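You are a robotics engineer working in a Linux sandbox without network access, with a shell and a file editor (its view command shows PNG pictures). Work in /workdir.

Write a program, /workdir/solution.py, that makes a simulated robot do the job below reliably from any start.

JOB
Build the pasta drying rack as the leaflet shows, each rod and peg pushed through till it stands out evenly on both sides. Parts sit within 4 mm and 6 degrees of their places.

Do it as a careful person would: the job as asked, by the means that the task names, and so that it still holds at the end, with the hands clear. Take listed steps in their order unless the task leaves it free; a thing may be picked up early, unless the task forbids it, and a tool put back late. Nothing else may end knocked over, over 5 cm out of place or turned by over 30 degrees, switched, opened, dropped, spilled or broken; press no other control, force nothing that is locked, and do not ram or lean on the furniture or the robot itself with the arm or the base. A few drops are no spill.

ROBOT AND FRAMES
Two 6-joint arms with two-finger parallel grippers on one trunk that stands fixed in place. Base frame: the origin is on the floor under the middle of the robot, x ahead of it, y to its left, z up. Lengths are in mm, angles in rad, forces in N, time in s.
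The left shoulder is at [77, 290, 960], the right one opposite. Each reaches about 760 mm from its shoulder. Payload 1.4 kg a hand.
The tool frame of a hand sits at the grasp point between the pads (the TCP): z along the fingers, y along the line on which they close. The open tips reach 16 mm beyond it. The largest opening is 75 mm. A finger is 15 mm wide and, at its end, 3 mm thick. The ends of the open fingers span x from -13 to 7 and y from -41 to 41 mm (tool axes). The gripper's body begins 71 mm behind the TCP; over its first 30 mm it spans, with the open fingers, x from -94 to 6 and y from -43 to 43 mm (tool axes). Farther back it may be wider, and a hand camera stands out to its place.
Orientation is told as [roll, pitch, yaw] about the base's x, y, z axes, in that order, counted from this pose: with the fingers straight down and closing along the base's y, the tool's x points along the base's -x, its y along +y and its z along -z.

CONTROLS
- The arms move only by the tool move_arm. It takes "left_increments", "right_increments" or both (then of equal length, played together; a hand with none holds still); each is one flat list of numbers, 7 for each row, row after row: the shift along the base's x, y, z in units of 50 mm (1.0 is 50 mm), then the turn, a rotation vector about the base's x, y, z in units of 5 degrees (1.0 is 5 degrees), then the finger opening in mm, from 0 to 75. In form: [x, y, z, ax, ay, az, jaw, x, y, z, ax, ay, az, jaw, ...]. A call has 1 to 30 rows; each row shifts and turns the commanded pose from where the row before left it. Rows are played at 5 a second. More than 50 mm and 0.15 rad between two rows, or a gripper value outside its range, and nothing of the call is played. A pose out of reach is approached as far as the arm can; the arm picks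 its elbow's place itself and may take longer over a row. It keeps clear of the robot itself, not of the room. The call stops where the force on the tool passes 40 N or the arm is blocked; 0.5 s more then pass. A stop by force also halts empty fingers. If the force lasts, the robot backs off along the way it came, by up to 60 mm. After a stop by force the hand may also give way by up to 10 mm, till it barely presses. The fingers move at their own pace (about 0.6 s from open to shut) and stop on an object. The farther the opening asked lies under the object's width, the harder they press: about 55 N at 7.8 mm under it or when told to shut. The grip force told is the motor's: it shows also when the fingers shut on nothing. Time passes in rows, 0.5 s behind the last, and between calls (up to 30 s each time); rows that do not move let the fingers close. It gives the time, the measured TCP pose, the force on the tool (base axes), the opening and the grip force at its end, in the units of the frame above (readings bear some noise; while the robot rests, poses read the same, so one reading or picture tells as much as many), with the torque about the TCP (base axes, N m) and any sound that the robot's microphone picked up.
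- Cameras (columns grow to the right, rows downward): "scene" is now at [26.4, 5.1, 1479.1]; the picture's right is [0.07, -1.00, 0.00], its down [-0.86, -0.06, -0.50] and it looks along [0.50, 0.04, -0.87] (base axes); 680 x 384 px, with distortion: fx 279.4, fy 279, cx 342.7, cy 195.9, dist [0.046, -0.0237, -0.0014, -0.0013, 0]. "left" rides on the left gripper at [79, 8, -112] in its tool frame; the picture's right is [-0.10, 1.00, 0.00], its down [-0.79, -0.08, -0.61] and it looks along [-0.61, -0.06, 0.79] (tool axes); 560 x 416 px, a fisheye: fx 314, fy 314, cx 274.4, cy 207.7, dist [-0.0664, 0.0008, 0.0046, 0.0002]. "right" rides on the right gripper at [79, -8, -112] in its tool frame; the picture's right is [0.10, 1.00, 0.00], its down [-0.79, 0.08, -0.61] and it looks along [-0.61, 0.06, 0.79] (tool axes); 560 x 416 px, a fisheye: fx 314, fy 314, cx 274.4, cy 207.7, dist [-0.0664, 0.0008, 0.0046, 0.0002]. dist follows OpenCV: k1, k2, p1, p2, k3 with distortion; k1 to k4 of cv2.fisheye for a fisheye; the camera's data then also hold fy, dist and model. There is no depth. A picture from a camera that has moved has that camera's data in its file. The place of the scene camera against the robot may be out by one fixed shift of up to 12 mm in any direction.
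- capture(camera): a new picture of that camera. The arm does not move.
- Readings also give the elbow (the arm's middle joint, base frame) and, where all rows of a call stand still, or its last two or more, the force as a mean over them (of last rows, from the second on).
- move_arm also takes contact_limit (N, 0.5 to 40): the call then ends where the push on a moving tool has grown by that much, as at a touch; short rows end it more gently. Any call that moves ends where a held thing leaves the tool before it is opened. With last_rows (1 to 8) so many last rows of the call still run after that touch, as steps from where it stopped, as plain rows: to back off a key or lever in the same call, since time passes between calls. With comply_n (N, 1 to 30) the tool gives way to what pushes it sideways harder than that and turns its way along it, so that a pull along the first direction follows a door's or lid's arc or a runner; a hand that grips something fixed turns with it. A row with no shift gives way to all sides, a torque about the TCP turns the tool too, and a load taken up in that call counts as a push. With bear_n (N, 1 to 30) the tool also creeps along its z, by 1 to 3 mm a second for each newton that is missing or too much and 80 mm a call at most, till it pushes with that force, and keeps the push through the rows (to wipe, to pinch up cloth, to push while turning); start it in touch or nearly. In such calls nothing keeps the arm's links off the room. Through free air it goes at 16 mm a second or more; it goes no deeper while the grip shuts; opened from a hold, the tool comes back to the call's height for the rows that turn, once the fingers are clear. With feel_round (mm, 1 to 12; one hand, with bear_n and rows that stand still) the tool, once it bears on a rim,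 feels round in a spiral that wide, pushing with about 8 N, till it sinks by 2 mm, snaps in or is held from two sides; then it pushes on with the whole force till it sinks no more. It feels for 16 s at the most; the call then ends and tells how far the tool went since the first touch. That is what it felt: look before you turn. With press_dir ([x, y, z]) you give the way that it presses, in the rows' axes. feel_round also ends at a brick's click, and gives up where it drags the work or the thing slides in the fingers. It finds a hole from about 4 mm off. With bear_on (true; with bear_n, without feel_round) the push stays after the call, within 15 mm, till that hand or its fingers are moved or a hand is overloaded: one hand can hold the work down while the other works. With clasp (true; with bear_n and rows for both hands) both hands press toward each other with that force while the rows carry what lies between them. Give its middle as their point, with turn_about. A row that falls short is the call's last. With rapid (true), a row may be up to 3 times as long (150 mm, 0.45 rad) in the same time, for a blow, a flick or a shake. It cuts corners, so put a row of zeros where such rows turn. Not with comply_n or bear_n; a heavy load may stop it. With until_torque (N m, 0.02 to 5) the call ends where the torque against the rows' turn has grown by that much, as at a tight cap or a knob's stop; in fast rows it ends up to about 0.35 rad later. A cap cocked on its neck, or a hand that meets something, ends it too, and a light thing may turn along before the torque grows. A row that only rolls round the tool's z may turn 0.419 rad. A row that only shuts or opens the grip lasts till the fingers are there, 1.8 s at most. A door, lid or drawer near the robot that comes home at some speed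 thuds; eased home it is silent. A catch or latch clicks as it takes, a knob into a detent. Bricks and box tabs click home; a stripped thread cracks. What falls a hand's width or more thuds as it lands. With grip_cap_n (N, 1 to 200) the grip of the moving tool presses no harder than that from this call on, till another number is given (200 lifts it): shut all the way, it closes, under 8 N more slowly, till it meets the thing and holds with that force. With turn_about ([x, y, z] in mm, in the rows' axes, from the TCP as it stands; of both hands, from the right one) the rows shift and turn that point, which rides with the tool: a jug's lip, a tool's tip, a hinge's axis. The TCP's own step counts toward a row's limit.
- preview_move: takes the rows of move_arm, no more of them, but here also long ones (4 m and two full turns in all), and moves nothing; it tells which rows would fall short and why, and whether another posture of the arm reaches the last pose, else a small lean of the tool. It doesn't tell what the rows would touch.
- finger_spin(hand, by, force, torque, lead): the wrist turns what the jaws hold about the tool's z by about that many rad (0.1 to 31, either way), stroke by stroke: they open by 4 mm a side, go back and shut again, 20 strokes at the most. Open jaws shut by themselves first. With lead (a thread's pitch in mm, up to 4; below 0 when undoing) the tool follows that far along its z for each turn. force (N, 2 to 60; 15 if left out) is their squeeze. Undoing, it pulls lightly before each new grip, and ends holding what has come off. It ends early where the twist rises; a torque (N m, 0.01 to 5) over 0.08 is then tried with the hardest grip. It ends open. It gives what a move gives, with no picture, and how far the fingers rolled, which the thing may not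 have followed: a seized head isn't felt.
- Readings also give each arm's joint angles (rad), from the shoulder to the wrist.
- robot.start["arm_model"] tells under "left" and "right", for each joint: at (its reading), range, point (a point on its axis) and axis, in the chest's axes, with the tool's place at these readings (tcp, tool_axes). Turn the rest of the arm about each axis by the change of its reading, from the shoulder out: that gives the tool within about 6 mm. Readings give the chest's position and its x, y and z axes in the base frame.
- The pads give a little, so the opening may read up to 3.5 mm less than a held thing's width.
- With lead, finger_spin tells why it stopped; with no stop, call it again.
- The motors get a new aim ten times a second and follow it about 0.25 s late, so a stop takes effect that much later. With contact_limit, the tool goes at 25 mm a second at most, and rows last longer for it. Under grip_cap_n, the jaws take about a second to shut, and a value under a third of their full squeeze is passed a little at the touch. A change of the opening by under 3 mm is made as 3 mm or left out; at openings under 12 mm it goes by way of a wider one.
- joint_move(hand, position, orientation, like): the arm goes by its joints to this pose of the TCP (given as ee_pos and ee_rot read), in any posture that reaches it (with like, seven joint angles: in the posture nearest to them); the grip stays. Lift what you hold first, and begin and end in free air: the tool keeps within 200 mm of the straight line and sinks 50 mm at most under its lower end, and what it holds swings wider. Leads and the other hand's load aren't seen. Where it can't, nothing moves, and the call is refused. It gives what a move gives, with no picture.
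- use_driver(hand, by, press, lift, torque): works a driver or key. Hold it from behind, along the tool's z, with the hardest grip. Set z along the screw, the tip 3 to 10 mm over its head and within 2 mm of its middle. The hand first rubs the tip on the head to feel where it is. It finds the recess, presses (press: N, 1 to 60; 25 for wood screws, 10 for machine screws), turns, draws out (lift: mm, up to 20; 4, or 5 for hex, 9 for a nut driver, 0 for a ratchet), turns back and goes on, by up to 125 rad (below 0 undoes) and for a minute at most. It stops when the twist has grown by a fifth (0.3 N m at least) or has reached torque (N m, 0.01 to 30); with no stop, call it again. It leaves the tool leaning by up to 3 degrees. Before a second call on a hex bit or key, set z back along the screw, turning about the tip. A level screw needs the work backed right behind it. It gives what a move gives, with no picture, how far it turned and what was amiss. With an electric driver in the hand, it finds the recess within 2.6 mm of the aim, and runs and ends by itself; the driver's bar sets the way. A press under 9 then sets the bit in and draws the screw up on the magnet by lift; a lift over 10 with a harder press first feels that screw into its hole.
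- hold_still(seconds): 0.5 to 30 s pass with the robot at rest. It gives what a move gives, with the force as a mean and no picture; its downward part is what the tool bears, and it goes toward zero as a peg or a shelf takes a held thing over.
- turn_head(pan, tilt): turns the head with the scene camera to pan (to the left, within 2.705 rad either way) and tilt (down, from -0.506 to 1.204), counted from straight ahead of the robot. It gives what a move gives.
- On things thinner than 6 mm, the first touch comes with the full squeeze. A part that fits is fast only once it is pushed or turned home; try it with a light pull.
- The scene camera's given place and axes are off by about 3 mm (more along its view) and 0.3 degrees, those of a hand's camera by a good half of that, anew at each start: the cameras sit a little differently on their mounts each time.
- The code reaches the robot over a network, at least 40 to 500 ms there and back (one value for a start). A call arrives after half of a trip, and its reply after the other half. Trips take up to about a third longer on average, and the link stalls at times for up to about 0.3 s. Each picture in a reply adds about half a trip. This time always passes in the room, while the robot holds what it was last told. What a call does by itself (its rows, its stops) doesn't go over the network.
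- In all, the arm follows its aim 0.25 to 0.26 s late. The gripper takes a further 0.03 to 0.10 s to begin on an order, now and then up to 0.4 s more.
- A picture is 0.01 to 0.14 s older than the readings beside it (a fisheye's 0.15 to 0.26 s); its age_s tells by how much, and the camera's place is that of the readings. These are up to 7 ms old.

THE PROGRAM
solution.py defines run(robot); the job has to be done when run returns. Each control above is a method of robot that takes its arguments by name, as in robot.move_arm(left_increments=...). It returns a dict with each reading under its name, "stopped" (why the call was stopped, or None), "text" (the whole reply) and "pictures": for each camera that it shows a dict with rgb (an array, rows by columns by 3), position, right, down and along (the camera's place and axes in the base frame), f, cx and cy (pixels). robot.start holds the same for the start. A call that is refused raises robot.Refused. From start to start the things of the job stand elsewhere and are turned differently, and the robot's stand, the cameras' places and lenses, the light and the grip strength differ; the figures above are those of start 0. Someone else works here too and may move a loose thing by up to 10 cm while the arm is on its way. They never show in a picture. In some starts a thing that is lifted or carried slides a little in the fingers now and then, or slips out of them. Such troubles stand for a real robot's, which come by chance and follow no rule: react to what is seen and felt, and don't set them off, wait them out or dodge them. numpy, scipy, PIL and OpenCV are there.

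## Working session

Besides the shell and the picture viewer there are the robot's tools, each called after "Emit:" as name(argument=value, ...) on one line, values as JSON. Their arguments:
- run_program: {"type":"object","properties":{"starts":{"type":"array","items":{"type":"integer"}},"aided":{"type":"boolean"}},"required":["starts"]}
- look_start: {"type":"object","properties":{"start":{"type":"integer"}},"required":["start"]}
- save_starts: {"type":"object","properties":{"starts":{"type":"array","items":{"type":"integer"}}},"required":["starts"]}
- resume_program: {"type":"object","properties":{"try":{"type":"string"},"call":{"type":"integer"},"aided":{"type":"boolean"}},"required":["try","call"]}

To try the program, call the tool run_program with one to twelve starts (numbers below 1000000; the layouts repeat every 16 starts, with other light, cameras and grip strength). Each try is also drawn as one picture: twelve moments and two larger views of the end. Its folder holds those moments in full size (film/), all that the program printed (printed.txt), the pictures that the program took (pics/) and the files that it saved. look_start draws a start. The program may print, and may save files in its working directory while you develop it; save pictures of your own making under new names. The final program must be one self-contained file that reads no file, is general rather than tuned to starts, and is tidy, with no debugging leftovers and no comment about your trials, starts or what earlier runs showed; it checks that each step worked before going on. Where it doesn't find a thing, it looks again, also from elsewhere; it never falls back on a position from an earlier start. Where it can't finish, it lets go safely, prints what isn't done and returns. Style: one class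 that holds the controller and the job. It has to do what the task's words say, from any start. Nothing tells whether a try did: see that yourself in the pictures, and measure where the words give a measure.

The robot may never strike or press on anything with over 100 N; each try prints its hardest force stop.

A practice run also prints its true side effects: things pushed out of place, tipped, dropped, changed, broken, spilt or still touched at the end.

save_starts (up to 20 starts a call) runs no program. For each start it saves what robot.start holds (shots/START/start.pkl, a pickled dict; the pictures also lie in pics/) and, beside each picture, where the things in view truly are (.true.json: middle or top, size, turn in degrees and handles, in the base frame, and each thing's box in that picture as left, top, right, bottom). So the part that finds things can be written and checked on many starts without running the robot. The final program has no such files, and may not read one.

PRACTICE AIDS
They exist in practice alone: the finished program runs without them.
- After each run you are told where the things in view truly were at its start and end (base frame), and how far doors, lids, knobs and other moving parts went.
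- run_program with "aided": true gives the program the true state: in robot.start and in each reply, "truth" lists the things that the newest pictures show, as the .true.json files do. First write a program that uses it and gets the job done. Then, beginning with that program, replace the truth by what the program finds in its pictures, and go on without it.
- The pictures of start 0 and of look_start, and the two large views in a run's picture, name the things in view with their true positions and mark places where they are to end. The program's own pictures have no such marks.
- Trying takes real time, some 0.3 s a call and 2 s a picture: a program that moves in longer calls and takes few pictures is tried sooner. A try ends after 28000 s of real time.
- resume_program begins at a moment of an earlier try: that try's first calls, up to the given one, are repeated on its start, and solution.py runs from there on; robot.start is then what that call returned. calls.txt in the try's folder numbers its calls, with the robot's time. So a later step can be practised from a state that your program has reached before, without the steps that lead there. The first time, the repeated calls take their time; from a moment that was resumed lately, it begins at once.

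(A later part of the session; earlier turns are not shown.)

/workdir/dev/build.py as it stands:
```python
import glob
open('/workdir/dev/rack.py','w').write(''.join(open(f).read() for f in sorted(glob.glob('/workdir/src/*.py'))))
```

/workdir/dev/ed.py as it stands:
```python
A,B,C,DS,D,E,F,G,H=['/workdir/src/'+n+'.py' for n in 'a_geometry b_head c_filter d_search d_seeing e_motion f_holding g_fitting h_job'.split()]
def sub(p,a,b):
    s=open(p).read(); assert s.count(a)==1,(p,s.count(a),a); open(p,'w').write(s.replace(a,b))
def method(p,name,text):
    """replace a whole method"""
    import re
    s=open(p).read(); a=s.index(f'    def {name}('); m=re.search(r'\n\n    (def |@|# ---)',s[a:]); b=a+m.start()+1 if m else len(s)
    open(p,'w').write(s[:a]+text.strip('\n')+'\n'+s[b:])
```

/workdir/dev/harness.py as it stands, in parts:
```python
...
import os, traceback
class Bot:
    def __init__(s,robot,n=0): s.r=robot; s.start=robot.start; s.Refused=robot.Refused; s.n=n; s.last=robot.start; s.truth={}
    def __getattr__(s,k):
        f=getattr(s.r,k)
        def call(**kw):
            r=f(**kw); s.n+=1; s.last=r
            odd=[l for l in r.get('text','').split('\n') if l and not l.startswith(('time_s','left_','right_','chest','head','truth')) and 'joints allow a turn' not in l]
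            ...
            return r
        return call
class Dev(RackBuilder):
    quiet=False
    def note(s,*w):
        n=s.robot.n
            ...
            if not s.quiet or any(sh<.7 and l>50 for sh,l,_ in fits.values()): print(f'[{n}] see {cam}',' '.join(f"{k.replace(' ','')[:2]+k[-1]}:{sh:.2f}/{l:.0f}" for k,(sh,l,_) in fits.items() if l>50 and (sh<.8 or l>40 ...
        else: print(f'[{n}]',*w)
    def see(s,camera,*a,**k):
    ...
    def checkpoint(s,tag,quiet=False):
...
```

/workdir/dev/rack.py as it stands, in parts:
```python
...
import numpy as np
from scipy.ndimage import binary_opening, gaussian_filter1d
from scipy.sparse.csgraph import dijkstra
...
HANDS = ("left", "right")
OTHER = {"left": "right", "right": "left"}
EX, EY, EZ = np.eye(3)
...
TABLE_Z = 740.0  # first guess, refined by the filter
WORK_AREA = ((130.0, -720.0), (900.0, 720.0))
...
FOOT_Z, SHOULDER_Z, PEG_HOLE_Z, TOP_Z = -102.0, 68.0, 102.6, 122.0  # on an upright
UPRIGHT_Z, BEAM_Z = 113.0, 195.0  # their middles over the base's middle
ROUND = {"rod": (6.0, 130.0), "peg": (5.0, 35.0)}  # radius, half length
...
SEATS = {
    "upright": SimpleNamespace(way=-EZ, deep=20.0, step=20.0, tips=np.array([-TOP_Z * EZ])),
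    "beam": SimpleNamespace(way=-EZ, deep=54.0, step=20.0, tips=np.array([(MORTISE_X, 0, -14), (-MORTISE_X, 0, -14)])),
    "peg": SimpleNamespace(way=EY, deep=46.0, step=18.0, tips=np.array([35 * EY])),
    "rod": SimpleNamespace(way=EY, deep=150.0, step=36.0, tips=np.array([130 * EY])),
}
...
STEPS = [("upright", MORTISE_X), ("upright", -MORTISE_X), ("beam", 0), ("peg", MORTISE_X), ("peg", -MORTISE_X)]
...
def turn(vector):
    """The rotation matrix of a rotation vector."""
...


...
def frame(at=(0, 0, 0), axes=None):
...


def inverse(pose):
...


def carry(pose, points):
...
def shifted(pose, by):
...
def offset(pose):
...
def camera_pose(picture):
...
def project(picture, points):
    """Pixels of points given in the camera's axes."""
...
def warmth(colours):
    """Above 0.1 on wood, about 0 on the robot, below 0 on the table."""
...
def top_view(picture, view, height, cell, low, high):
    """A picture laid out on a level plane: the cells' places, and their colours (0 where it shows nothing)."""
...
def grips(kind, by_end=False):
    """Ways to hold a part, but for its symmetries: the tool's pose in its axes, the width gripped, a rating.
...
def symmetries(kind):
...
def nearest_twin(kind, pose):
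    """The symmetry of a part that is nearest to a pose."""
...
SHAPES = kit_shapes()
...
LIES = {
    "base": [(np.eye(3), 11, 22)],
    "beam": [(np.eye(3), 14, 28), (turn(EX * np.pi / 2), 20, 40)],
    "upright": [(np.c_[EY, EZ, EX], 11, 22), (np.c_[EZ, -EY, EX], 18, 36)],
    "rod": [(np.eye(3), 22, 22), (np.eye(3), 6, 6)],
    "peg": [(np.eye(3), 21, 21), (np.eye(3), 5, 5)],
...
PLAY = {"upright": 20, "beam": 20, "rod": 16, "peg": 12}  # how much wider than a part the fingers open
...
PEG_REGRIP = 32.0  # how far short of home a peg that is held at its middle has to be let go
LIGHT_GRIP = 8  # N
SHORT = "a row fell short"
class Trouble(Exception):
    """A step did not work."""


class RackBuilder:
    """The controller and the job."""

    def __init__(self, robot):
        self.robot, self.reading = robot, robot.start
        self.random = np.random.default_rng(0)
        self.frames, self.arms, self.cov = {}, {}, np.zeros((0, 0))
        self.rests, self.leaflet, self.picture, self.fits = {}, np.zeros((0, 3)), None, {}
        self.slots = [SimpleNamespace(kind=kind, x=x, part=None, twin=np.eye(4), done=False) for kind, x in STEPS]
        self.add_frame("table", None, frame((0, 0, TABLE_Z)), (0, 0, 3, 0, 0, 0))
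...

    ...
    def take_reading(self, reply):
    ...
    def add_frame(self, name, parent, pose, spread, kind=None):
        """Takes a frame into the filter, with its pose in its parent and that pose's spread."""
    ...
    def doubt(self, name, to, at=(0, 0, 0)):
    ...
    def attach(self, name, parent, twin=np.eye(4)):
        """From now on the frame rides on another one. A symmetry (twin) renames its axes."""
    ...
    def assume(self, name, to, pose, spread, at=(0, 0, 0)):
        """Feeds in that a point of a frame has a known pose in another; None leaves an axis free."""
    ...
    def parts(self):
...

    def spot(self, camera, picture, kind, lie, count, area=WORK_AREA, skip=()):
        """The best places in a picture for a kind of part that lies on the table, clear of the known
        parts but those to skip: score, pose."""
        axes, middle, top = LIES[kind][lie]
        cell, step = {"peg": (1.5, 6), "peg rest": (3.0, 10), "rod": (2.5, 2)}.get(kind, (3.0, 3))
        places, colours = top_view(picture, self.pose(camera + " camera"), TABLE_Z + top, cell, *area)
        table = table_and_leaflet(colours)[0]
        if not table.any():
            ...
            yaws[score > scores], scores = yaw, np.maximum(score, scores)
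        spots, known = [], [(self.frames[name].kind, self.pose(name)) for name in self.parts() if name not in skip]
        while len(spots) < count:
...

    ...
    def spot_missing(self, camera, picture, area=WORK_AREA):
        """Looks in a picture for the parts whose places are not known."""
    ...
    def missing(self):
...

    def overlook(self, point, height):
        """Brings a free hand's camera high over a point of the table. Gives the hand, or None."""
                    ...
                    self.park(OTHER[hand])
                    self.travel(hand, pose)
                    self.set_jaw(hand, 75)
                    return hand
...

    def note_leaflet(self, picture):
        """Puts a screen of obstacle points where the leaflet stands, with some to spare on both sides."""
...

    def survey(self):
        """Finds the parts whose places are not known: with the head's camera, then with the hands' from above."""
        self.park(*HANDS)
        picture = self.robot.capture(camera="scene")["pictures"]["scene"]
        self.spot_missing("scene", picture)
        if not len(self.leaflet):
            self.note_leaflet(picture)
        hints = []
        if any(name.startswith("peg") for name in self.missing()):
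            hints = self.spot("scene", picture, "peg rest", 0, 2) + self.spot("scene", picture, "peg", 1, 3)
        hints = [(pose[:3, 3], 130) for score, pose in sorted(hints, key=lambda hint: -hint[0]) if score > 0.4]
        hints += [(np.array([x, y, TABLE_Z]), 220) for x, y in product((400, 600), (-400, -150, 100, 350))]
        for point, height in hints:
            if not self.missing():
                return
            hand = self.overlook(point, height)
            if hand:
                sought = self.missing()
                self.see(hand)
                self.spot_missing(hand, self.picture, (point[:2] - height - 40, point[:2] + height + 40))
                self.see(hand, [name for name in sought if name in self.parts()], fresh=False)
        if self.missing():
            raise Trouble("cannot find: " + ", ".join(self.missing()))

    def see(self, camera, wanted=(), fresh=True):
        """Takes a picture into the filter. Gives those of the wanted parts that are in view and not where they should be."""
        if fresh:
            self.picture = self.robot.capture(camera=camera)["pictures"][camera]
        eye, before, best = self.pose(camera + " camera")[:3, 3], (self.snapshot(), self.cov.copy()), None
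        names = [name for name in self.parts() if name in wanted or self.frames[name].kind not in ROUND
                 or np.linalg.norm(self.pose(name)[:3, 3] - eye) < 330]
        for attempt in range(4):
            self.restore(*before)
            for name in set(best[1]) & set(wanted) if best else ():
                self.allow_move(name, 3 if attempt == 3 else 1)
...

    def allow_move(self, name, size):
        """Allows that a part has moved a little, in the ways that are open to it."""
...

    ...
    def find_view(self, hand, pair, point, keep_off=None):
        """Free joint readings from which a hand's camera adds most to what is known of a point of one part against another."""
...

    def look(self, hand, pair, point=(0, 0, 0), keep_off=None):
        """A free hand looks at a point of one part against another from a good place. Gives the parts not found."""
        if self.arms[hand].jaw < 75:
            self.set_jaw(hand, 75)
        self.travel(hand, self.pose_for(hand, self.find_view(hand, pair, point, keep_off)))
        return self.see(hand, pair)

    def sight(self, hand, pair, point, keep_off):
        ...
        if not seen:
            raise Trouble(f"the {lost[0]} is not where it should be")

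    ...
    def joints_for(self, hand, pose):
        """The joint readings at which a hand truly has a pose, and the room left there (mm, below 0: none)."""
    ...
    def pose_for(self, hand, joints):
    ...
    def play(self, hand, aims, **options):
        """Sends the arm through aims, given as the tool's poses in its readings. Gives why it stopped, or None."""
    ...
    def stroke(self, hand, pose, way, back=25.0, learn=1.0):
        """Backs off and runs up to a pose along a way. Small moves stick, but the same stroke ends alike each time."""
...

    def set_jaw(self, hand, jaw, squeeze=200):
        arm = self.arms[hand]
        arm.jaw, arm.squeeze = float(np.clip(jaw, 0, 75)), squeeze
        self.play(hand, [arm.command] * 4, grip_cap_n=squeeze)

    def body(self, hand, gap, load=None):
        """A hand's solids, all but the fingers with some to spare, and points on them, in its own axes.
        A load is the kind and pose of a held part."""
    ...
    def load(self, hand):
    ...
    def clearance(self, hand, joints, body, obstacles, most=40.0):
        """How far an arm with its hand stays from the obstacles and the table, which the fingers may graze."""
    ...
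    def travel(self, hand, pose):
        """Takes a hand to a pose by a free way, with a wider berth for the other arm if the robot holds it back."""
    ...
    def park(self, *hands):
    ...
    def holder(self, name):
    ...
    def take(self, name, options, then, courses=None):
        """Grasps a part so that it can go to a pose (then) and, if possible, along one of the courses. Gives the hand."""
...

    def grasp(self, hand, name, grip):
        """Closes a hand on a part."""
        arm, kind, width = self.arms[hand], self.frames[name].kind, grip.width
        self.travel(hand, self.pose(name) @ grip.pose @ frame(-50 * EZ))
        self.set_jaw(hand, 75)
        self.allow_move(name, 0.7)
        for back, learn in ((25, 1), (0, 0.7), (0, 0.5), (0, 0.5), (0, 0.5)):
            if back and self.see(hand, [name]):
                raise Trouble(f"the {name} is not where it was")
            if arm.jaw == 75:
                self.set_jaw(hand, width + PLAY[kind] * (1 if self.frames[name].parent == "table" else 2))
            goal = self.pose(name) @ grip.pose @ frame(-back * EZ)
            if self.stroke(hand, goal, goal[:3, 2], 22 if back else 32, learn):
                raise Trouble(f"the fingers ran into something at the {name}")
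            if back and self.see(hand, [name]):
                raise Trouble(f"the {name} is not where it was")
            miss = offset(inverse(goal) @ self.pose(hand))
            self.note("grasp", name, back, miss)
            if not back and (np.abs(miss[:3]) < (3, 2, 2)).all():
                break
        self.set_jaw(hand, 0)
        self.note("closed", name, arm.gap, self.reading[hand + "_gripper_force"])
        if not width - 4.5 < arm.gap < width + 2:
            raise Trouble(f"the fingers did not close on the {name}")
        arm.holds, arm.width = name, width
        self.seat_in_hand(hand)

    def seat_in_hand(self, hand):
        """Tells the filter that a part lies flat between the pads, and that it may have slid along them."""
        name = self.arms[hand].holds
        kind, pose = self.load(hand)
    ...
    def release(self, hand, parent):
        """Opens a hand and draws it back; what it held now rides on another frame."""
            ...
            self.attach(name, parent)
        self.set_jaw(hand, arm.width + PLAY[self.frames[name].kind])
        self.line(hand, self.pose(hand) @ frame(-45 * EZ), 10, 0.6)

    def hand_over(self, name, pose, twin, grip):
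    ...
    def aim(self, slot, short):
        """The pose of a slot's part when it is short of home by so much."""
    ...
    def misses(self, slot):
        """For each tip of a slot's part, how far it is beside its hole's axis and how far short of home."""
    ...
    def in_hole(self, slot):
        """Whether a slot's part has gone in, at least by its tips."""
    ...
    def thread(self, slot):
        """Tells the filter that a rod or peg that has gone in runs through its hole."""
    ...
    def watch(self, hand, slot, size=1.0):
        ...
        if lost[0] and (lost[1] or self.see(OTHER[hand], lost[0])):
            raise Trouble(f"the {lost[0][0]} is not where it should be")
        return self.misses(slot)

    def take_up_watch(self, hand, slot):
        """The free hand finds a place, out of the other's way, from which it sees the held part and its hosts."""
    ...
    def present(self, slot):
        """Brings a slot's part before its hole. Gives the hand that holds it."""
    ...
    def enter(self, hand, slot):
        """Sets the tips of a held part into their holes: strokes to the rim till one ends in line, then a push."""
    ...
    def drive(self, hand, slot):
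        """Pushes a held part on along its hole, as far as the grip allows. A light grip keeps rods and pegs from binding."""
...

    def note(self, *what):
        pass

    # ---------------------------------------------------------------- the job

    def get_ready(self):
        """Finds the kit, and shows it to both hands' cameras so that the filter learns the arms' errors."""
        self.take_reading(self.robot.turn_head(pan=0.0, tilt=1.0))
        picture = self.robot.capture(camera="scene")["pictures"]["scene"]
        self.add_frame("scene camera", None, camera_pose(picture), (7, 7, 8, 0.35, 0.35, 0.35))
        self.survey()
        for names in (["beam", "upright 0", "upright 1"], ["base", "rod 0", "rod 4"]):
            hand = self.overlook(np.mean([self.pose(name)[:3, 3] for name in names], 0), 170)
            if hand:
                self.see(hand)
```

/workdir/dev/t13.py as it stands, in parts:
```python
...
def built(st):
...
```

```bash
cd /workdir/dev && python - <<'EOF'
from ed import *
sub(B,'''    """A step did not work."""
''','''    """A step did not work."""


class Lost(Trouble):
    """Parts are not where the filter has them."""

    def __init__(self, names):
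        super().__init__(f"the {' and the '.join(names)} cannot be seen in the expected place")
        self.names = names
''')
sub(B,"twin=np.eye(4), done=False)","twin=np.eye(4), done=False, troubles=0)")
sub(B,"self.slots = [SimpleNamespace(kind=kind, x=x, part=None, twin=np.eye(4), done=False, troubles=0) for kind, x in STEPS]",
 "self.slots = [SimpleNamespace(kind=kind, x=x, part=None, twin=np.eye(4), done=False, troubles=0)\n                      for kind, x in STEPS]")
sub(A,"from scipy.ndimage import binary_opening, gaussian_filter1d","from scipy.ndimage import binary_erosion, binary_opening, gaussian_filter1d")
# ---- finding
sub(DS,"""        places, colours = top_view(picture, self.pose(camera + " camera"), TABLE_Z + top, cell, *area)
""","""        places, colours = top_view(self.blanked(camera, picture), self.pose(camera + " camera"), TABLE_Z + top, cell, *area)
""")
sub(DS,'''    def spot(self, camera, picture, kind, lie, count, area=WORK_AREA, skip=()):
        """The best places in a picture for a kind of part that lies on the table, clear of the known
        parts but those to skip: score, pose."""''','''    def blanked(self, camera, picture):
        """A picture with the parts blacked out that are in the rack or in a hand."""
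        rgb, into = picture["rgb"].copy(), inverse(self.pose(camera + " camera"))
        for name in self.parts() if "base" in self.parts() else ():
            points = carry(into @ self.pose(name), SHAPES[self.frames[name].kind].skin)
            if self.frames[name].parent != "table" and points[:, 2].min() > 20:
                outline = cv2.convexHull(project(picture, points).round().astype(np.int32))
                cv2.fillConvexPoly(rgb, outline, (0, 0, 0))
                cv2.polylines(rgb, [outline], True, (0, 0, 0), 5)
        return {**picture, "rgb": rgb}

    def spot(self, camera, picture, kind, lie, count, area=WORK_AREA):
        """The best places in a picture for a kind of part that lies on the table, clear of the known parts: score, pose."""''')
sub(DS,"for name in self.parts() if name not in skip]","for name in self.parts()]")
sub(DS,"    def overlook(",'''    def forget(self, name):
        """Strikes a part off the known ones, and its place in the rack off the filled ones."""
        self.frames[name].kind = None
        for slot in self.slots:
            if slot.part == name:
                slot.part, slot.done = None, False
        for rider in self.parts() if name != "base" else ():
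            if self.frames[rider].parent == name:
                self.attach(rider, "base")

    def overlook(''')
method(DS,'survey','''
    def survey(self):
        """Finds the parts whose places are not known: with the head's camera, then with the hands' from above."""
        self.park(*HANDS)
        picture, unsure = self.robot.capture(camera="scene")["pictures"]["scene"], self.missing()
        self.spot_missing("scene", picture)
        if not len(self.leaflet):
            self.note_leaflet(picture)
        hints = []
        for kind in {name.split()[0] for name in self.missing()}:
            hints += self.spot("scene", picture, "peg rest" if kind == "peg" else kind, 0, 2)
            hints += self.spot("scene", picture, kind, -1, 3)
        stops = [(self.pose(name)[:3, 3], 170, name) for name in unsure if name in self.parts()]
        stops += [(pose[:3, 3], 130, None) for score, pose in sorted(hints, key=lambda hint: -hint[0]) if score > 0.4]
        stops += [(np.array([x, y, TABLE_Z]), 220, None) for x, y in product((400, 600), (-400, -150, 100, 350))]
        for point, height, name in stops:
            hand = (name in unsure if name else self.missing()) and self.overlook(point, height)
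            if hand:
                near = [other for other in self.parts() if np.linalg.norm(self.pose(other)[:3, 3] - point) < 170]
                self.confirm(hand, [other for other in near if other in unsure], unsure, True)
                sought = self.missing()
                self.spot_missing(hand, self.picture, (point[:2] - height - 80, point[:2] + height + 80))
                if sought != self.missing():
                    self.confirm(hand, [other for other in sought if other in self.parts()], unsure, False)

    def confirm(self, hand, names, unsure, fresh):
        """Checks spotted parts in a hand's picture: those seen well are no longer unsure, those not there are forgotten."""
        lost = self.see(hand, names, fresh)
        for name in names:
            if name in lost:
                self.forget(name)
            elif self.fits[name].length > 1.5 * SHAPES[self.frames[name].kind].radius:
                unsure.remove(name)
''')
sub(DS,"""                    self.travel(hand, pose)
                    self.set_jaw(hand, 75)""","""                    self.travel(hand, pose)
                    self.set_jaw(hand, 75)""")
# ---- seeing
method(D,'look','''
    def look(self, hand, pair, point=(0, 0, 0), keep_off=None):
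        """A free hand looks at a point of one part against another from a good place. Gives the parts not found."""
        self.travel(hand, self.pose_for(hand, self.find_view(hand, pair, point, keep_off)))
        self.set_jaw(hand, 75)
        return self.see(hand, pair)
''')
sub(D,'''            raise Trouble(f"the {lost[0]} is not where it should be")''','''            raise Lost(lost)''')
method(E,'set_jaw','''
    def set_jaw(self, hand, jaw, squeeze=200):
        arm, order = self.arms[hand], (float(np.clip(jaw, 0, 75)), squeeze)
        if order != (arm.jaw, arm.squeeze):
            arm.jaw, arm.squeeze = order
            self.play(hand, [arm.command] * 4, grip_cap_n=squeeze)
''')
method(F,'grasp','''
    def grasp(self, hand, name, grip):
        """Closes a hand on a part, after a look at it with the fingers as wide open as there is room for."""
        arm, entry, start = self.arms[hand], self.frames[name], self.pose(name) @ grip.pose @ frame(-50 * EZ)
        narrow = min(grip.width + PLAY[entry.kind] * (1 if entry.parent == "table" else 2), 75)
        joints, obstacles = self.joints_for(hand, start)[0], self.obstacles()
        wide = max([narrow] + [gap for gap in (45, 60, 75) if self.clearance(hand, joints, self.body(hand, gap), obstacles) > 8])
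        self.set_jaw(hand, min(wide, arm.jaw))
        self.travel(hand, start)
        self.set_jaw(hand, wide)
        self.allow_move(name, 0.7)
        self.expect(hand, name)
        self.set_jaw(hand, narrow)
        for back, learn in ((25, 1), (0, 0.7), (0, 0.5), (0, 0.5), (0, 0.5)):
            goal = self.pose(name) @ grip.pose @ frame(-back * EZ)
            if self.stroke(hand, goal, goal[:3, 2], 22 if back else 32, learn):
                raise Trouble(f"the fingers ran into something at the {name}")
            if back:
                self.expect(hand, name)
            miss = offset(inverse(goal) @ self.pose(hand))
            self.note("grasp", name, back, miss[:3])
            if not back and (np.abs(miss[:3]) < (3, 2, 2)).all():
                break
        self.set_jaw(hand, 0)
        self.note("closed", name, arm.gap)
        if not grip.width - 4.5 < arm.gap < grip.width + 2:
            raise Lost([name])
        arm.holds, arm.width = name, grip.width
        self.seat_in_hand(hand)
''')
sub(D,"    def allow_move(",'''    def expect(self, camera, name):
        if self.see(camera, [name]):
            raise Lost([name])

    def allow_move(''')
sub(F,"""        self.set_jaw(hand, arm.width + PLAY[self.frames[name].kind])
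        self.line(hand, self.pose(hand) @ frame(-45 * EZ), 10, 0.6)
""","""        self.withdraw(hand, arm.width + PLAY[self.frames[name].kind])

    def withdraw(self, hand, jaw):
        self.set_jaw(hand, jaw)
        self.line(hand, self.pose(hand) @ frame(-45 * EZ), 10, 0.6)

    def lay_down(self, hand):
        \"\"\"Puts what a hand holds on a bare place of the table.\"\"\"
        arm, (kind, load) = self.arms[hand], self.load(hand)
        self.park(*HANDS)
        picture = self.robot.capture(camera="scene")["pictures"]["scene"]
        places, colours = top_view(picture, self.pose("scene camera"), TABLE_Z, 5.0, *WORK_AREA)
        bare, twins = places[binary_erosion(warmth(colours) < -0.05, iterations=4)], symmetries(kind)
        body, obstacles = self.body(hand, arm.width + PLAY[kind]), self.obstacles([arm.holds], OTHER[hand])
        for place in self.random.permutation(np.tile(bare, (2, 1))):
            axes, middle, _ = LIES[kind][-1 if kind in ROUND else self.random.integers(2)]
            pose = frame(place + (middle + 1) * EZ, turn(self.random.uniform(0, 2 * np.pi) * EZ) @ axes) @ self.random.choice(twins)
            tools = np.array([shifted(pose, 60 * EZ), pose]) @ inverse(load)
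            joints, room = self.joints_for(hand, tools)
            if room.min() > 40 and self.clearance(hand, joints[1], body, obstacles) > 2 \\
                    and cdist(carry(pose, SHAPES[kind].skin[::5])[:, :2], bare[:, :2]).min(1).max() < 5:
                self.travel(hand, tools[0])
                self.line(hand, tools[1], 6)
                self.release(hand, "table")
                return
        raise Trouble(f"there is no room to lay the {arm.holds} down")
""")
# ---- fitting
sub(G,'''            raise Trouble(f"the {lost[0][0]} is not where it should be")''','''            raise Lost(lost[0])''')
method(G,'inspect','''
    def inspect(self, slot):
        """Looks how far a part that no hand holds has gone in: from where the hands are, then from other places."""
        seat, name, hosts, ends, seen = SEATS[slot.kind], slot.part, self.hosts(slot), 0.0, False
        hands = sorted(HANDS, key=lambda hand: np.linalg.norm(self.pose(hand)[:3, 3] - self.pose(name)[:3, 3]))
        self.allow_move(name, 1.5)
        self.thread(slot)
        for attempt, hand in enumerate(hands * 3):
            lost = self.look(hand, [name, hosts[0]]) if attempt > 1 else self.see(hand, [name, *hosts])
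            self.note("inspect", name, lost, np.round(self.fits[name], 2))
            if lost:
                self.allow_move(name, 2)
            seen |= name not in lost and self.fits[name].length > 50
            ends = 0.0 if lost else ends + self.fits[name].ends
            sure = max(self.doubt(name, host, tip)[:3] @ np.abs(seat.way) for host, tip in zip(hosts, seat.tips)) < 0.7
            if attempt and not lost and sure and (slot.kind not in ROUND or ends > 8):
                return
        raise Trouble(f"cannot see how far the {name} has gone in") if seen else Lost([name])
''')
method(G,'fill','''
    def fill(self, slot, slack):
        """Fits a slot's part, from whatever state it is in, till it is seen to be home within some slack (mm)."""
        for attempt in range(5):
            hand = self.holder(slot.part)
            if not hand and self.in_hole(slot):
                self.inspect(slot)
                if self.in_hole(slot) and np.abs(self.misses(slot)[1]).max() < min(slack + 0.4 * attempt, 3.3):
                    return
            if not self.in_hole(slot):
                hand = self.present(slot)
                self.enter(hand, slot)
            else:
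                hand = hand or self.take(slot.part, grips(slot.kind, by_end=True), self.aim(slot, 0))
                self.in_hole(slot)
                self.thread(slot)
                self.see(hand, [slot.part])
                self.take_up_watch(hand, slot)
            self.drive(hand, slot)
            self.let_go(hand, slot)
        raise Trouble(f"the {slot.part} does not get home")

    def let_go(self, hand, slot):
        self.release(hand, self.hosts(slot)[0] if slot.kind in ROUND else "base")
''')
open(H,'w').write('''
    # ---------------------------------------------------------------- the job

    def choose(self, slot):
        """Gives a slot a loose part of its kind: the nearest one, after a trouble the next."""
        if slot.part and self.frames[slot.part].parent != "table":
            return
        if "base" in self.missing() or not self.loose(slot.kind):
            self.survey()
        loose = self.loose(slot.kind)
        if "base" in self.missing() or not loose:
            raise Trouble("cannot find: " + ", ".join(self.missing()))
        slot.part = loose[slot.troubles % len(loose)]

    def loose(self, kind):
        names = [name for name in self.parts() if (self.frames[name].kind, self.frames[name].parent) == (kind, "table")]
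        return sorted(names, key=lambda name: self.pose(name)[0, 3])

    def settle(self, slot):
        """Tells the filter how an upright or the beam sits once it is home. The uprights then sway with the beam."""
        if slot.kind == "upright":
            foot = inverse(self.pose("base")) @ self.aim(slot, 0) @ frame(FOOT_Z * EZ)
            self.assume(slot.part, "base", foot, (0.3, 0.3, 0.2, 1, 1, 1), FOOT_Z * EZ)
        elif slot.kind == "beam":
            seat = frame(BEAM_Z * EZ) @ nearest_twin("beam", self.frames["beam"].pose)
            self.assume("beam", "base", seat, (2, 3, 0.3, 1, 0.15, 1.5))
            for other in self.slots[:2]:
                self.attach(other.part, "beam")

    def free_hands(self, slot):
        """Gets the hands out of whatever they were doing: a part that is well in its hole stays there."""
        for hand, arm in self.arms.items():
            fitting = arm.holds and arm.holds == slot.part and "base" in self.parts()
            depth = SEATS[slot.kind].deep - self.misses(slot)[1].max() if fitting and self.near_hole(slot) else -99
            if depth > 9 and self.in_hole(slot):
                self.let_go(hand, slot)
            elif arm.holds and arm.gap < arm.width - 5:
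                self.forget(arm.holds)
                arm.holds = None
            elif depth > -15:
                self.set_jaw(hand, 0)
                self.line(hand, shifted(self.pose(hand), -30 * self.pose(slot.part)[:3, :3] @ SEATS[slot.kind].way), 6)
            elif not arm.holds and self.clearance(hand, arm.joints, self.body(hand, arm.gap), self.obstacles()) < 15:
                self.withdraw(hand, max(arm.jaw, arm.gap + 14))

    def near_hole(self, slot):
        self.in_hole(slot)
        return self.misses(slot)[0].max() < 20

    def find_again(self, name):
        """Looks from several places for a part that is held or fitted. Gives whether it is still about there."""
        hands = [hand for hand in HANDS if not self.arms[hand].holds]
        for size, hand in zip((2, 4, 6, 8), hands * 4):
            self.allow_move(name, size)
            lost = self.look(hand, [name, "base"])
            if name not in lost and self.fits[name].length > 50:
                return True
            if "base" in lost and size == 4 and not self.holder(name):
                self.forget("base")
                self.survey()
        return False

    def recover(self, slot, trouble):
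        """After a trouble, finds out where the parts have got to."""
        self.free_hands(slot)
        for name in trouble.names if isinstance(trouble, Lost) else ():
            entry = self.frames[name]
            if entry.kind and entry.parent == "table":
                for other in self.loose(entry.kind):
                    self.forget(other)
            elif entry.kind and "base" in self.parts() and not self.find_again(name):
                if self.holder(name):
                    self.lay_down(self.holder(name))
                self.forget(name)
        if self.missing():
            self.survey()
        for hand, arm in self.arms.items():
            if arm.holds and (slot.troubles % 4 == 0 or slot is not self.next_slot()):
                self.lay_down(hand)
        self.park(*[hand for hand, arm in self.arms.items() if not arm.holds])

    def next_slot(self):
        return next((slot for slot in self.slots if not slot.done), None)

    def work_off(self, slack):
        """Fills the open slots in their order."""
        slot = trouble = None
        while self.next_slot():
            try:
                if trouble:
                    self.recover(slot, trouble)
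                slot, trouble = self.next_slot(), None
                self.choose(slot)
                self.fill(slot, slack[slot.kind])
                self.settle(slot)
                slot.done = True
                self.note("done", slot.part)
            except (Trouble, self.robot.Refused) as error:
                print(f"Trouble: {error}.")
                slot.troubles, trouble = slot.troubles + 1, error
                if slot.troubles > MOST_TROUBLES:
                    raise

    def leave(self):
        """Lets go safely and takes the hands clear."""
        if self.next_slot():
            self.free_hands(self.next_slot())
        for hand, arm in self.arms.items():
            if arm.holds:
                self.lay_down(hand)
        self.park(*HANDS)

    def build(self):
        """Builds the rack, then checks every peg and rod once more."""
        try:
            self.take_reading(self.robot.turn_head(pan=0.0, tilt=1.0))
            picture = self.robot.capture(camera="scene")["pictures"]["scene"]
            self.add_frame("scene camera", None, camera_pose(picture), (7, 7, 8, 0.35, 0.35, 0.35))
            self.work_off(FIRST_SLACK)
            for slot in self.slots:
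                slot.done = slot.kind not in ROUND
            self.work_off(LAST_SLACK)
        except (Trouble, self.robot.Refused):
            print("Giving up.")
        try:
            self.leave()
        except (Trouble, self.robot.Refused) as error:
            print(f"Not done: the hands are not clear, as {error}.")
        undone = [f"the {slot.kind} at {slot.x:.0f} mm along the base" for slot in self.slots if not slot.done]
        print("Not done, or not confirmed: " + ", ".join(undone) + "." if undone else "The rack is built.")

    def note(self, *what):
        pass


def run(robot):
    RackBuilder(robot).build()
''')
sub(G,'''
    def note(self, *what):
        pass
''','')
sub(B,"LIGHT_GRIP =",'''FIRST_SLACK = {"upright": 1.3, "beam": 1.3, "rod": 1.9, "peg": 1.9}  # how near home a part has to be seen
LAST_SLACK = {**FIRST_SLACK, "rod": 2.9, "peg": 2.9}
MOST_TROUBLES = 8  # with one step
LIGHT_GRIP =''')
s=open('harness.py').read()
s=s.replace("""        else: print(f'[{n}]',*w)""","""        elif w[0]=='done': s.checkpoint('done%d'%s.ndone,quiet=True); s.ndone+=1; print(f'[{n}] DONE',w[1],'t=%.0f real=%.0f'%(s.reading['time_s'],time.time()-T0))
        else:
            line=' '.join(map(str,(f'[{n}]',*w)))
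            if line!=s.prev: print(line)
            s.prev=line""").replace("    quiet=False\n","    quiet=False; prev=''; ndone=0\n").replace("class Bot:","T0=time.time()\nclass Bot:")
s+='''
def full(robot,quiet=True):
    """whole job; the detailed log goes to log.txt, a digest to the output"""
    import sys,io,contextlib
    out=sys.stdout
    class Tee:
        def __init__(s): s.f=open('log.txt','w'); s.buf=''
        def write(s,t):
            s.f.write(t); s.f.flush(); s.buf+=t
            while '\\n' in s.buf:
                l,s.buf=s.buf.split('\\n',1)
                if not l.startswith('[') or 'STOPPED' in l: out.write(l[:200]+'\\n')
        def flush(s): pass
    with contextlib.redirect_stdout(Tee()):
        t=time.time()
        try: robot()
        except Exception: print(traceback.format_exc()[-1200:])
        print('real %.0f s'%(time.time()-t))
'''
open('harness.py','w').write(s)
EOF
cd .. && python dev/build.py && cat > solution.py <<'EOF'
import sys; sys.path.insert(0,'/workdir/dev')
from harness import *
def run(robot):
    def go():
        c=Dev(Bot(robot)); c.quiet=True; c.build()
    full(go)
EOF
python -m pyflakes dev/rack.py 2>&1 | head; df -h /workdir | tail -1; du -sh runs/026_start0
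```

```text
python3.13: No module named pyflakes
/dev/vda        252G  2.4G   79G   3% /
164M	runs/026_start0
```

Emit:
run_program(starts=[33,34,35])

```text
start 33: the program ran to its end; ended at 1638 s after 687 calls; force stops 0; side effects: none; picture: runs/027_start33/film.png
truly, at the start (base frame, mm): rack base middle [517.0, -121.0, 751.0], turned -104.0 degrees; top beam middle [450.0, 41.0, 754.0], turned 92.0 degrees; upright middle [502.0, 140.0, 751.0], turned 10.0 degrees; locking peg middle [619.0, -314.0, 761.0], turned -89.0 degrees; upright middle [507.0, 271.0, 751.0], turned -16.0 degrees; locking peg middle [659.0, -313.0, 761.0], turned -89.0 degrees; drying rod middle [334.0, -431.0, 762.0], turned -80.0 degrees; drying rod middle [372.0, -424.0, 762.0], turned -80.0 degrees; drying rod middle [409.0, -417.0, 762.0], turned -80.0 degrees; drying rod middle [447.0, -411.0, 762.0], turned -80.0 degrees; drying rod middle [484.0, -404.0, 762.0], turned -80.0 degrees; rod rest middle [409.0, -417.0, 751.0], turned -80.0 degrees; peg rest middle [639.0, -314.0, 750.0], turned -89.0 degrees
truly, at the end (base frame, mm): rack base middle [537.0, -120.0, 751.0], turned -95.0 degrees; top beam middle [537.0, -120.0, 946.0], turned 85.0 degrees; upright middle [425.0, -110.0, 864.0], turned -95.0 degrees; locking peg middle [649.0, -130.0, 966.0], turned 85.0 degrees; upright middle [648.0, -131.0, 864.0], turned -95.0 degrees; locking peg middle [425.0, -110.0, 966.0], turned 85.0 degrees; drying rod middle [612.0, -126.0, 945.0], turned -95.0 degrees; drying rod middle [574.0, -124.0, 945.0], turned -95.0 degrees; drying rod middle [537.0, -121.0, 945.0], turned -96.0 degrees; drying rod middle [498.0, -118.0, 945.0], turned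 84.0 degrees; drying rod middle [461.0, -112.0, 945.0], turned 85.0 degrees; rod rest middle [409.0, -417.0, 751.0], turned -80.0 degrees
[24] STOPPED move_arm stopped in row 6 (left hand): the held thing left the tool; the commanded pose is now the measured one
Trouble: the upright 1 slipped out of the fingers.
Trouble: the upright 1 cannot be seen in the expected place.
Trouble: no free way for the right hand.
Trouble: the peg 0 jams.
The rack is built.
real 1113 s

start 34: the program ran to its end; ended at 1546 s after 645 calls; force stops 0; side effects: none; picture: runs/027_start34/film.png
truly, at the start (base frame, mm): rack base middle [409.0, -81.0, 751.0], turned 94.0 degrees; top beam middle [435.0, 73.0, 754.0], turned -93.0 degrees; upright middle [387.0, 165.0, 751.0], turned 6.0 degrees; locking peg middle [527.0, -302.0, 761.0], turned -86.0 degrees; upright middle [376.0, 271.0, 751.0], turned 8.0 degrees; locking peg middle [567.0, -300.0, 761.0], turned -86.0 degrees; drying rod middle [282.0, -412.0, 762.0], turned -89.0 degrees; drying rod middle [320.0, -411.0, 762.0], turned -89.0 degrees; drying rod middle [358.0, -411.0, 762.0], turned -89.0 degrees; drying rod middle [396.0, -410.0, 762.0], turned -89.0 degrees; drying rod middle [434.0, -409.0, 762.0], turned -89.0 degrees; rod rest middle [358.0, -411.0, 751.0], turned -89.0 degrees
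truly, at the end (base frame, mm): rack base middle [409.0, -81.0, 751.0], turned 94.0 degrees; top beam middle [409.0, -81.0, 946.0], turned -86.0 degrees; upright middle [298.0, -89.0, 864.0], turned -86.0 degrees; locking peg middle [298.0, -90.0, 966.0], turned 94.0 degrees; upright middle [521.0, -73.0, 864.0], turned -86.0 degrees; locking peg middle [521.0, -75.0, 966.0], turned 94.0 degrees; drying rod middle [485.0, -76.0, 945.0], turned -86.0 degrees; drying rod middle [447.0, -79.0, 945.0], turned -86.0 degrees; drying rod middle [410.0, -82.0, 945.0], turned 94.0 degrees; drying rod middle [372.0, -84.0, 945.0], turned -85.0 degrees; drying rod middle [333.0, -87.0, 946.0], turned 94.0 degrees; rod rest middle [359.0, -411.0, 751.0], turned -89.0 degrees; peg rest middle [545.0, -301.0, 750.0], turned -87.0 degrees
[80] STOPPED move_arm stopped in row 8 (left hand): the held thing left the tool; the commanded pose is now the measured one
Trouble: the upright 1 slipped out of the fingers.
Trouble: the peg 0 cannot be seen in the expected place.
Trouble: cannot see how far the peg 1 has gone in.
Trouble: cannot see how far the peg 0 has gone in.
Trouble: no free way for the right hand.
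Trouble: the left arm did not get to its goal.
The rack is built.
real 1045 s

start 35: the program ran to its end; ended at 699 s after 317 calls; force stops 0; side effects: none; picture: runs/027_start35/film.png
truly, at the start (base frame, mm): rack base middle [421.0, 91.0, 751.0], turned -113.0 degrees; top beam middle [381.0, 265.0, 754.0], turned -91.0 degrees; upright middle [466.0, 364.0, 751.0], turned 3.0 degrees; locking peg middle [533.0, -134.0, 761.0], turned -93.0 degrees; upright middle [455.0, 431.0, 751.0], turned 4.0 degrees; locking peg middle [573.0, -137.0, 761.0], turned -93.0 degrees; drying rod middle [279.0, -211.0, 762.0], turned -99.0 degrees; drying rod middle [316.0, -217.0, 762.0], turned -99.0 degrees; drying rod middle [354.0, -223.0, 762.0], turned -99.0 degrees; drying rod middle [391.0, -229.0, 762.0], turned -99.0 degrees; drying rod middle [429.0, -236.0, 762.0], turned -99.0 degrees; rod rest middle [354.0, -223.0, 751.0], turned -99.0 degrees; peg rest middle [553.0, -135.0, 750.0], turned -93.0 degrees
truly, at the end (base frame, mm): rack base middle [421.0, 89.0, 751.0], turned -112.0 degrees; top beam middle [421.0, 89.0, 946.0], turned -112.0 degrees; upright middle [317.0, 130.0, 864.0], turned -112.0 degrees; locking peg middle [533.0, -135.0, 761.0], turned -92.0 degrees; upright middle [525.0, 48.0, 864.0], turned -112.0 degrees; locking peg middle [512.0, 15.0, 963.0], turned -111.0 degrees; drying rod middle [279.0, -211.0, 762.0], turned -99.0 degrees; drying rod middle [316.0, -217.0, 762.0], turned -99.0 degrees; drying rod middle [354.0, -223.0, 762.0], turned -99.0 degrees; drying rod middle [391.0, -229.0, 762.0], turned -99.0 degrees; drying rod middle [429.0, -236.0, 762.0], turned -99.0 degrees; peg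 rest middle [553.0, -136.0, 750.0], turned -92.0 degrees; rod rest middle [354.0, -223.0, 751.0], turned -99.0 degrees; leaflet middle [771.0, 193.0, 873.0], turned -81.0 degrees
Trouble: the upright 1 jams.
Trouble: no hand can take the peg 0 where it is.
Trouble: no free way for the left hand.
Trouble: no free way for the left hand.
Trouble: no free way for the left hand.
Trouble: no free way for the left hand.
Trouble: no free way for the left hand.
Trouble: no free way for the left hand.
Trouble: no free way for the left hand.
Trouble: no free way for the left hand.
Giving up.
Not done: the hands are not clear, as no free way for the left hand.
Not done, or not confirmed: the peg at 112 mm along the base, the peg at -112 mm along the base, the rod at 76 mm along the base, the rod at 38 mm along the base, the rod at 0 mm along the base, the r
real 559 s
```

```bash
cd /workdir && grep -v ' see ' runs/027_start35/log.txt | cut -c1-150 | awk 'NR<=135'
```

```text
[6] spots base 0 [np.float64(0.92)]
[6] spots beam 0 [np.float64(0.91)]
[6] spots upright 0 [np.float64(0.87), np.float64(0.84)]
[6] spots rod 0 [np.float64(0.88), np.float64(0.87), np.float64(0.86), np.float64(0.82), np.float64(0.8)]
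[8] spots peg 0 [np.float64(0.31), np.float64(0.2)]
[8] spots peg 1 [np.float64(0.72), np.float64(0.67)]
[10] spots peg 0 [np.float64(0.24)]
[10] spots peg 1 [np.float64(0.53)]
[12] spots peg 0 [np.float64(0.18)]
[12] spots peg 1 [np.float64(0.4)]
[15] spots peg 0 [np.float64(0.72)]
[17] tip upright 0 [-322.87  274.22  -11.12] [55.32 87.58 87.55] [0.42 0.42 0.46]
[23] grasp upright 0 25 [-0.85 -0.46 -0.83]
[24] grasp upright 0 0 [0.1  0.05 0.1 ]
[25] closed upright 0 35.4
[32] grasp upright 0 25 [ 1.18  0.79 -0.17]
[33] grasp upright 0 0 [ 0.53  0.37 -0.22]
[34] closed upright 0 35.5
[44] sight ['upright 0', 'base'] [] [0.47 0.42 0.48]
[47] tip upright 0 [3.12 4.15 1.38] [ 0.7  -0.49 -0.04] [0.35 0.31 0.3 ]
[50] tip upright 0 [-2.56 -1.18 -0.05] [-0.33  0.23  0.24] [0.3  0.29 0.26]
[53] tip upright 0 [-2.34 -3.15  2.66] [-0.75  0.35 -0.31] [0.35 0.31 0.32]
[56] tip upright 0 [-0.21  0.46 -2.43] [ 0.02 -0.06 -0.06] [0.35 0.32 0.37]
[59] tip upright 0 [ -0.07   0.4  -13.9 ] [ 0.11 -0.19 -0.09] [0.41 0.41 0.61]
[62] tip upright 0 [ -0.1   -0.52 -18.85] [ 0.19 -0.14 -0.24] [0.38 0.38 0.28]
[62] drive -4.0 0.0 1.1506151638733542
[65] tip upright 0 [ -0.05  -0.63 -18.9 ] [ 0.63 -0.03 -0.  ] [0.35 0.38 0.27]
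[65] drive -4.0 3.6054306147113477 1.0953853292323004
[68] tip upright 0 [ -0.24  -0.46 -19.18] [ 1.05 -0.14  0.25] [0.34 0.37 0.26]
[68] drive -4.0 7.172200345173957 0.8229125522685905
[70] tip upright 0 [ -0.24  -0.46 -19.18] [ 1.05 -0.14  0.25] [0.34 0.37 0.26]
[71] inspect upright 0 [] [  0.92 622.53   0.  ]
[72] inspect upright 0 [] [  0.9  973.27   0.  ]
[72] tip upright 0 [ -0.83   0.02 -18.95] [ 0.2  -0.11 -0.54] [0.41 0.4  0.26]
[72] DONE upright 0 t=171 real=109
[72] tip upright 1 [  63.49 -219.15  -11.14] [ 79.04 -51.37 -51.18] [0.23 0.53 0.42]
[79] grasp upright 1 25 [-0.35 -0.65 -0.31]
[80] grasp upright 1 0 [0.72 0.98 0.65]
[81] closed upright 1 35.5
[90] grasp upright 1 25 [2.33 0.44 0.74]
[91] grasp upright 1 0 [ 0.44  0.78 -0.55]
[92] closed upright 1 35.5
[100] sight ['upright 1', 'base'] [] [0.45 0.6  0.57]
[102] sight ['upright 1', 'base'] [] [0.4  0.48 0.48]
[105] tip upright 1 [0.02 0.12 3.68] [ 0.14 -0.05 -0.05] [0.38 0.44 0.47]
[108] tip upright 1 [-1.74 -4.34  6.17] [-0.86  0.28  0.06] [0.37 0.45 0.44]
[111] tip upright 1 [ 0.26 -1.22 -1.96] [-0.16 -0.03 -0.07] [0.33 0.39 0.4 ]
[114] tip upright 1 [ 0.12 -0.04 -5.06] [ 0.21 -0.04 -0.14] [0.35 0.44 0.34]
[117] tip upright 1 [  0.58  -0.01 -14.79] [ 0.03  0.04 -0.01] [0.36 0.47 0.4 ]
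[120] tip upright 1 [  0.56  -0.46 -18.93] [-0.02  0.01 -0.08] [0.35 0.46 0.32]
[120] drive -4.0 0.0 1.0743945508349384
[123] tip upright 1 [  0.28  -0.31 -18.89] [ 0.22 -0.   -0.04] [0.36 0.44 0.34]
[123] drive -4.0 3.5520761855844567 1.1131278014835289
[126] tip upright 1 [  0.14  -0.34 -18.76] [ 0.87 -0.04  0.26] [0.38 0.49 0.35]
[126] drive -4.0 7.131265646622927 1.2357722047996162
[129] tip upright 1 [  0.47  -0.08 -18.64] [ 1.35 -0.18 -0.02] [0.41 0.48 0.37]
[129] drive -4.0 8.0 1.3602298832139041
[132] tip upright 1 [ -0.08   0.35 -10.27] [ 0.29 -0.1  -0.08] [0.47 0.52 0.41]
[135] tip upright 1 [  0.36  -0.51 -18.84] [-0.14 -0.13 -0.05] [0.42 0.47 0.38]
[135] drive -4.0 0.0 1.1647965080741471
[138] tip upright 1 [  0.38  -0.79 -18.69] [ 0.41 -0.11  0.01] [0.44 0.5  0.38]
[138] drive -4.0 3.6153575556519026 1.3105531549364429
[141] tip upright 1 [  0.06   0.07 -18.51] [ 1.33 -0.05  0.04] [0.54 0.54 0.4 ]
[141] drive -4.0 7.332744764107412 1.489057808088674
[144] tip upright 1 [ -0.07   0.24 -18.62] [ 1.31 -0.03 -0.02] [0.7  0.68 0.42]
[144] drive -4.0 8.0 1.3780772813070428
[147] tip upright 1 [  0.1    0.65 -10.75] [ 0.43  0.02 -0.07] [0.74 0.74 0.45]
[150] tip upright 1 [  0.41  -0.24 -18.61] [ 0.1  -0.13 -0.01] [0.68 0.68 0.42]
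[150] drive -4.0 0.0 1.3855965577002962
[153] tip upright 1 [  0.59  -0.73 -18.5 ] [ 0.41 -0.26  0.12] [0.64 0.67 0.42]
[153] drive -4.0 3.769917590390207 1.4983794585311188
[156] tip upright 1 [  0.19  -0.04 -18.41] [ 1.19 -0.16  0.05] [0.63 0.64 0.43]
[156] drive -4.0 7.61878321136199 1.5879421330742645
[159] tip upright 1 [ -0.63   0.78 -12.21] [ 0.79 -0.02 -0.38] [0.7  0.71 0.61]
[162] tip upright 1 [  0.41  -0.18 -18.45] [ 0.4  -0.34  0.16] [0.69 0.69 0.43]
[162] drive -4.0 0.0 1.5500461420208325
[165] tip upright 1 [  0.32  -0.45 -18.48] [ 0.57 -0.23  0.01] [0.68 0.68 0.43]
[165] drive -4.0 3.8850322994145823 1.5164425630374438
[168] tip upright 1 [  0.41  -0.75 -18.38] [ 0.75 -0.22 -0.07] [0.69 0.7  0.43]
[168] drive -4.0 7.746542093540793 1.61648267548334
[171] tip upright 1 [ -0.31   0.76 -16.87] [ 1.04 -0.02 -0.6 ] [0.71 0.72 0.46]
Trouble: the upright 1 jams.
[176] tip upright 1 [ -0.31   0.76 -16.87] [ 1.04 -0.02 -0.6 ] [0.71 0.72 0.46]
[177] inspect upright 1 [] [  0.89 201.47   0.  ]
[178] inspect upright 1 [] [0. 0. 0.]
[180] inspect upright 1 [] [   0.87 1024.88    0.  ]
[180] tip upright 1 [  0.51  -0.27 -19.07] [-0.44 -0.41 -0.87] [0.45 0.59 0.49]
[180] DONE upright 1 t=357 real=243
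[180] tip beam [-110.16  190.29 -245.98] [ -95.94  111.77 -245.37] [ 0.16  0.19 20.52] [2.39 0.56 1.07] [0.78 0.47 0.87]
[185] grasp beam 25 [ 1.71 -1.16 -0.18]
[186] grasp beam 0 [0.08 0.01 0.46]
[187] closed beam 39.8
[195] sight ['beam', 'upright 0'] [] [0.35 0.62 0.32]
[197] sight ['beam', 'upright 0'] [] [0.29 0.32 0.28]
[200] sight ['beam', 'upright 1'] [] [0.2  0.33 0.24]
[203] tip beam [ 0.48  0.07 -0.41] [ 0.48 -0.65  0.75] [0.1  0.3  0.18] [0.41 0.56 0.38] [0.27 0.62 0.24]
[206] tip beam [ -0.41   0.19 -12.03] [ -0.4   -0.88 -11.05] [0.11 0.25 0.27] [1.15 1.05 0.42] [0.39 1.03 0.29]
[209] tip beam [ -1.13  -0.25 -27.33] [ -1.12  -1.21 -26.08] [0.01 0.32 0.25] [1.4  1.23 0.47] [0.4  1.12 0.39]
[209] drive 26.97588635504448 0.0 27.296074702744082
[212] tip beam [ -1.04   0.07 -41.31] [ -1.03  -1.34 -40.23] [-0.    0.28  0.36] [0.71 0.26 0.44] [0.39 1.06 0.38]
[212] drive 11.648037351372041 0.22413184338972164 13.232612678425403
[215] tip beam [ -1.     0.36 -49.05] [ -0.96  -2.59 -52.17] [-0.17 -0.8   0.75] [0.68 0.27 0.5 ] [0.4  1.12 0.37]
[215] drive -4.000000000000002 1.3333345723270746 3.3898654029402104
[218] tip beam [ -1.22   0.26 -53.62] [ -1.2   -3.23 -53.57] [-0.51  0.01  0.89] [0.66 0.27 0.54] [0.42 1.22 0.34]
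[218] drive -4.0 6.5062403543852225 0.4066380642206022
[220] tip beam [ -1.22   0.26 -53.62] [ -1.2   -3.23 -53.57] [-0.51  0.01  0.89] [0.66 0.27 0.54] [0.42 1.22 0.34]
[221] inspect beam [] [  0.94 539.29   0.  ]
[222] inspect beam [] [  0.93 926.14   0.  ]
[222] tip beam [ -1.55  -0.21 -53.88] [ -1.51  -4.66 -53.58] [-0.23  0.07  1.14] [0.69 0.28 0.44] [0.48 1.32 0.39]
[229] grasp beam 25 [-0.19 -2.22 -2.29]
[230] grasp beam 0 [0.38 0.65 0.19]
[231] closed beam 39.8
[237] sight ['beam', 'upright 0'] [] [0.32 0.75 0.28]
[239] sight ['beam', 'upright 0'] [] [0.25 0.4  0.27]
[241] sight ['beam', 'upright 1'] [] [0.33 0.47 0.24]
[244] tip beam [-1.13  2.99  1.22] [-1.11  1.48  3.5 ] [0.55 0.58 0.39] [0.48 0.55 0.38] [0.44 0.59 0.27]
[247] tip beam [ 0.94  0.97 -1.04] [ 0.94  0.15 -1.18] [-0.24 -0.04  0.21] [0.51 0.47 0.37] [0.41 0.56 0.26]
[250] tip beam [-0.02 -0.   -2.54] [-0.02 -0.09 -2.06] [0.21 0.12 0.02] [0.53 0.43 0.37] [0.39 0.54 0.28]
[253] tip beam [ -0.69  -0.26 -12.16] [ -0.69  -1.11 -12.41] [-0.05 -0.06  0.22] [1.17 0.68 0.42] [0.5  0.71 0.36]
[256] tip beam [ -1.16  -0.79 -26.63] [ -1.16  -0.9  -27.59] [-0.16 -0.25  0.03] [1.34 0.79 0.44] [0.51 0.78 0.43]
[256] drive 26.475218395068687 0.0 26.885948531714845
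[259] tip beam [ -0.73  -0.12 -40.57] [ -0.72  -1.39 -41.69] [-0.1  -0.29  0.32] [0.79 0.34 0.38] [0.5  0.8  0.44]
[259] drive 11.442974265857423 0.28751109565231087 12.870723651869913
[262] tip beam [ -0.88   0.2  -53.98] [ -0.86  -2.72 -53.92] [-0.27  0.01  0.75] [0.72 0.31 0.4 ] [0.54 0.83 0.46]
[262] drive -4.0 1.2869356658610538 0.05179041484157931
[264] tip beam [ -0.88   0.2  -53.98] [ -0.86  -2.72 -53.92] [-0.27  0.01  0.75] [0.72 0.31 0.4 ] [0.54 0.83 0.46]
[265] inspect beam [] [  0.93 557.53   0.  ]
[266] inspect beam [] [  0.88 930.55   0.  ]
[266] tip beam [ -1.55  -0.65 -54.24] [ -1.54  -2.55 -53.81] [-0.08  0.11  0.49] [0.62 0.25 0.34] [0.62 0.89 0.5 ]
[266] DONE beam t=520 real=362
[266] tip peg 0 [  11.23 -205.26 -222.89] [ -0.32   0.74 -69.06] [1.86 2.76 0.84]
Trouble: no hand can take the peg 0 where it is.
[270] tip peg 1 [  99.45 -113.59 -207.33] [-0.39  0.14 23.09] [5.43 2.52 6.14]
[275] grasp peg 1 25 [1.4  1.64 0.68]
[276] grasp peg 1 0 [ 0.22  0.44 -0.03]
```

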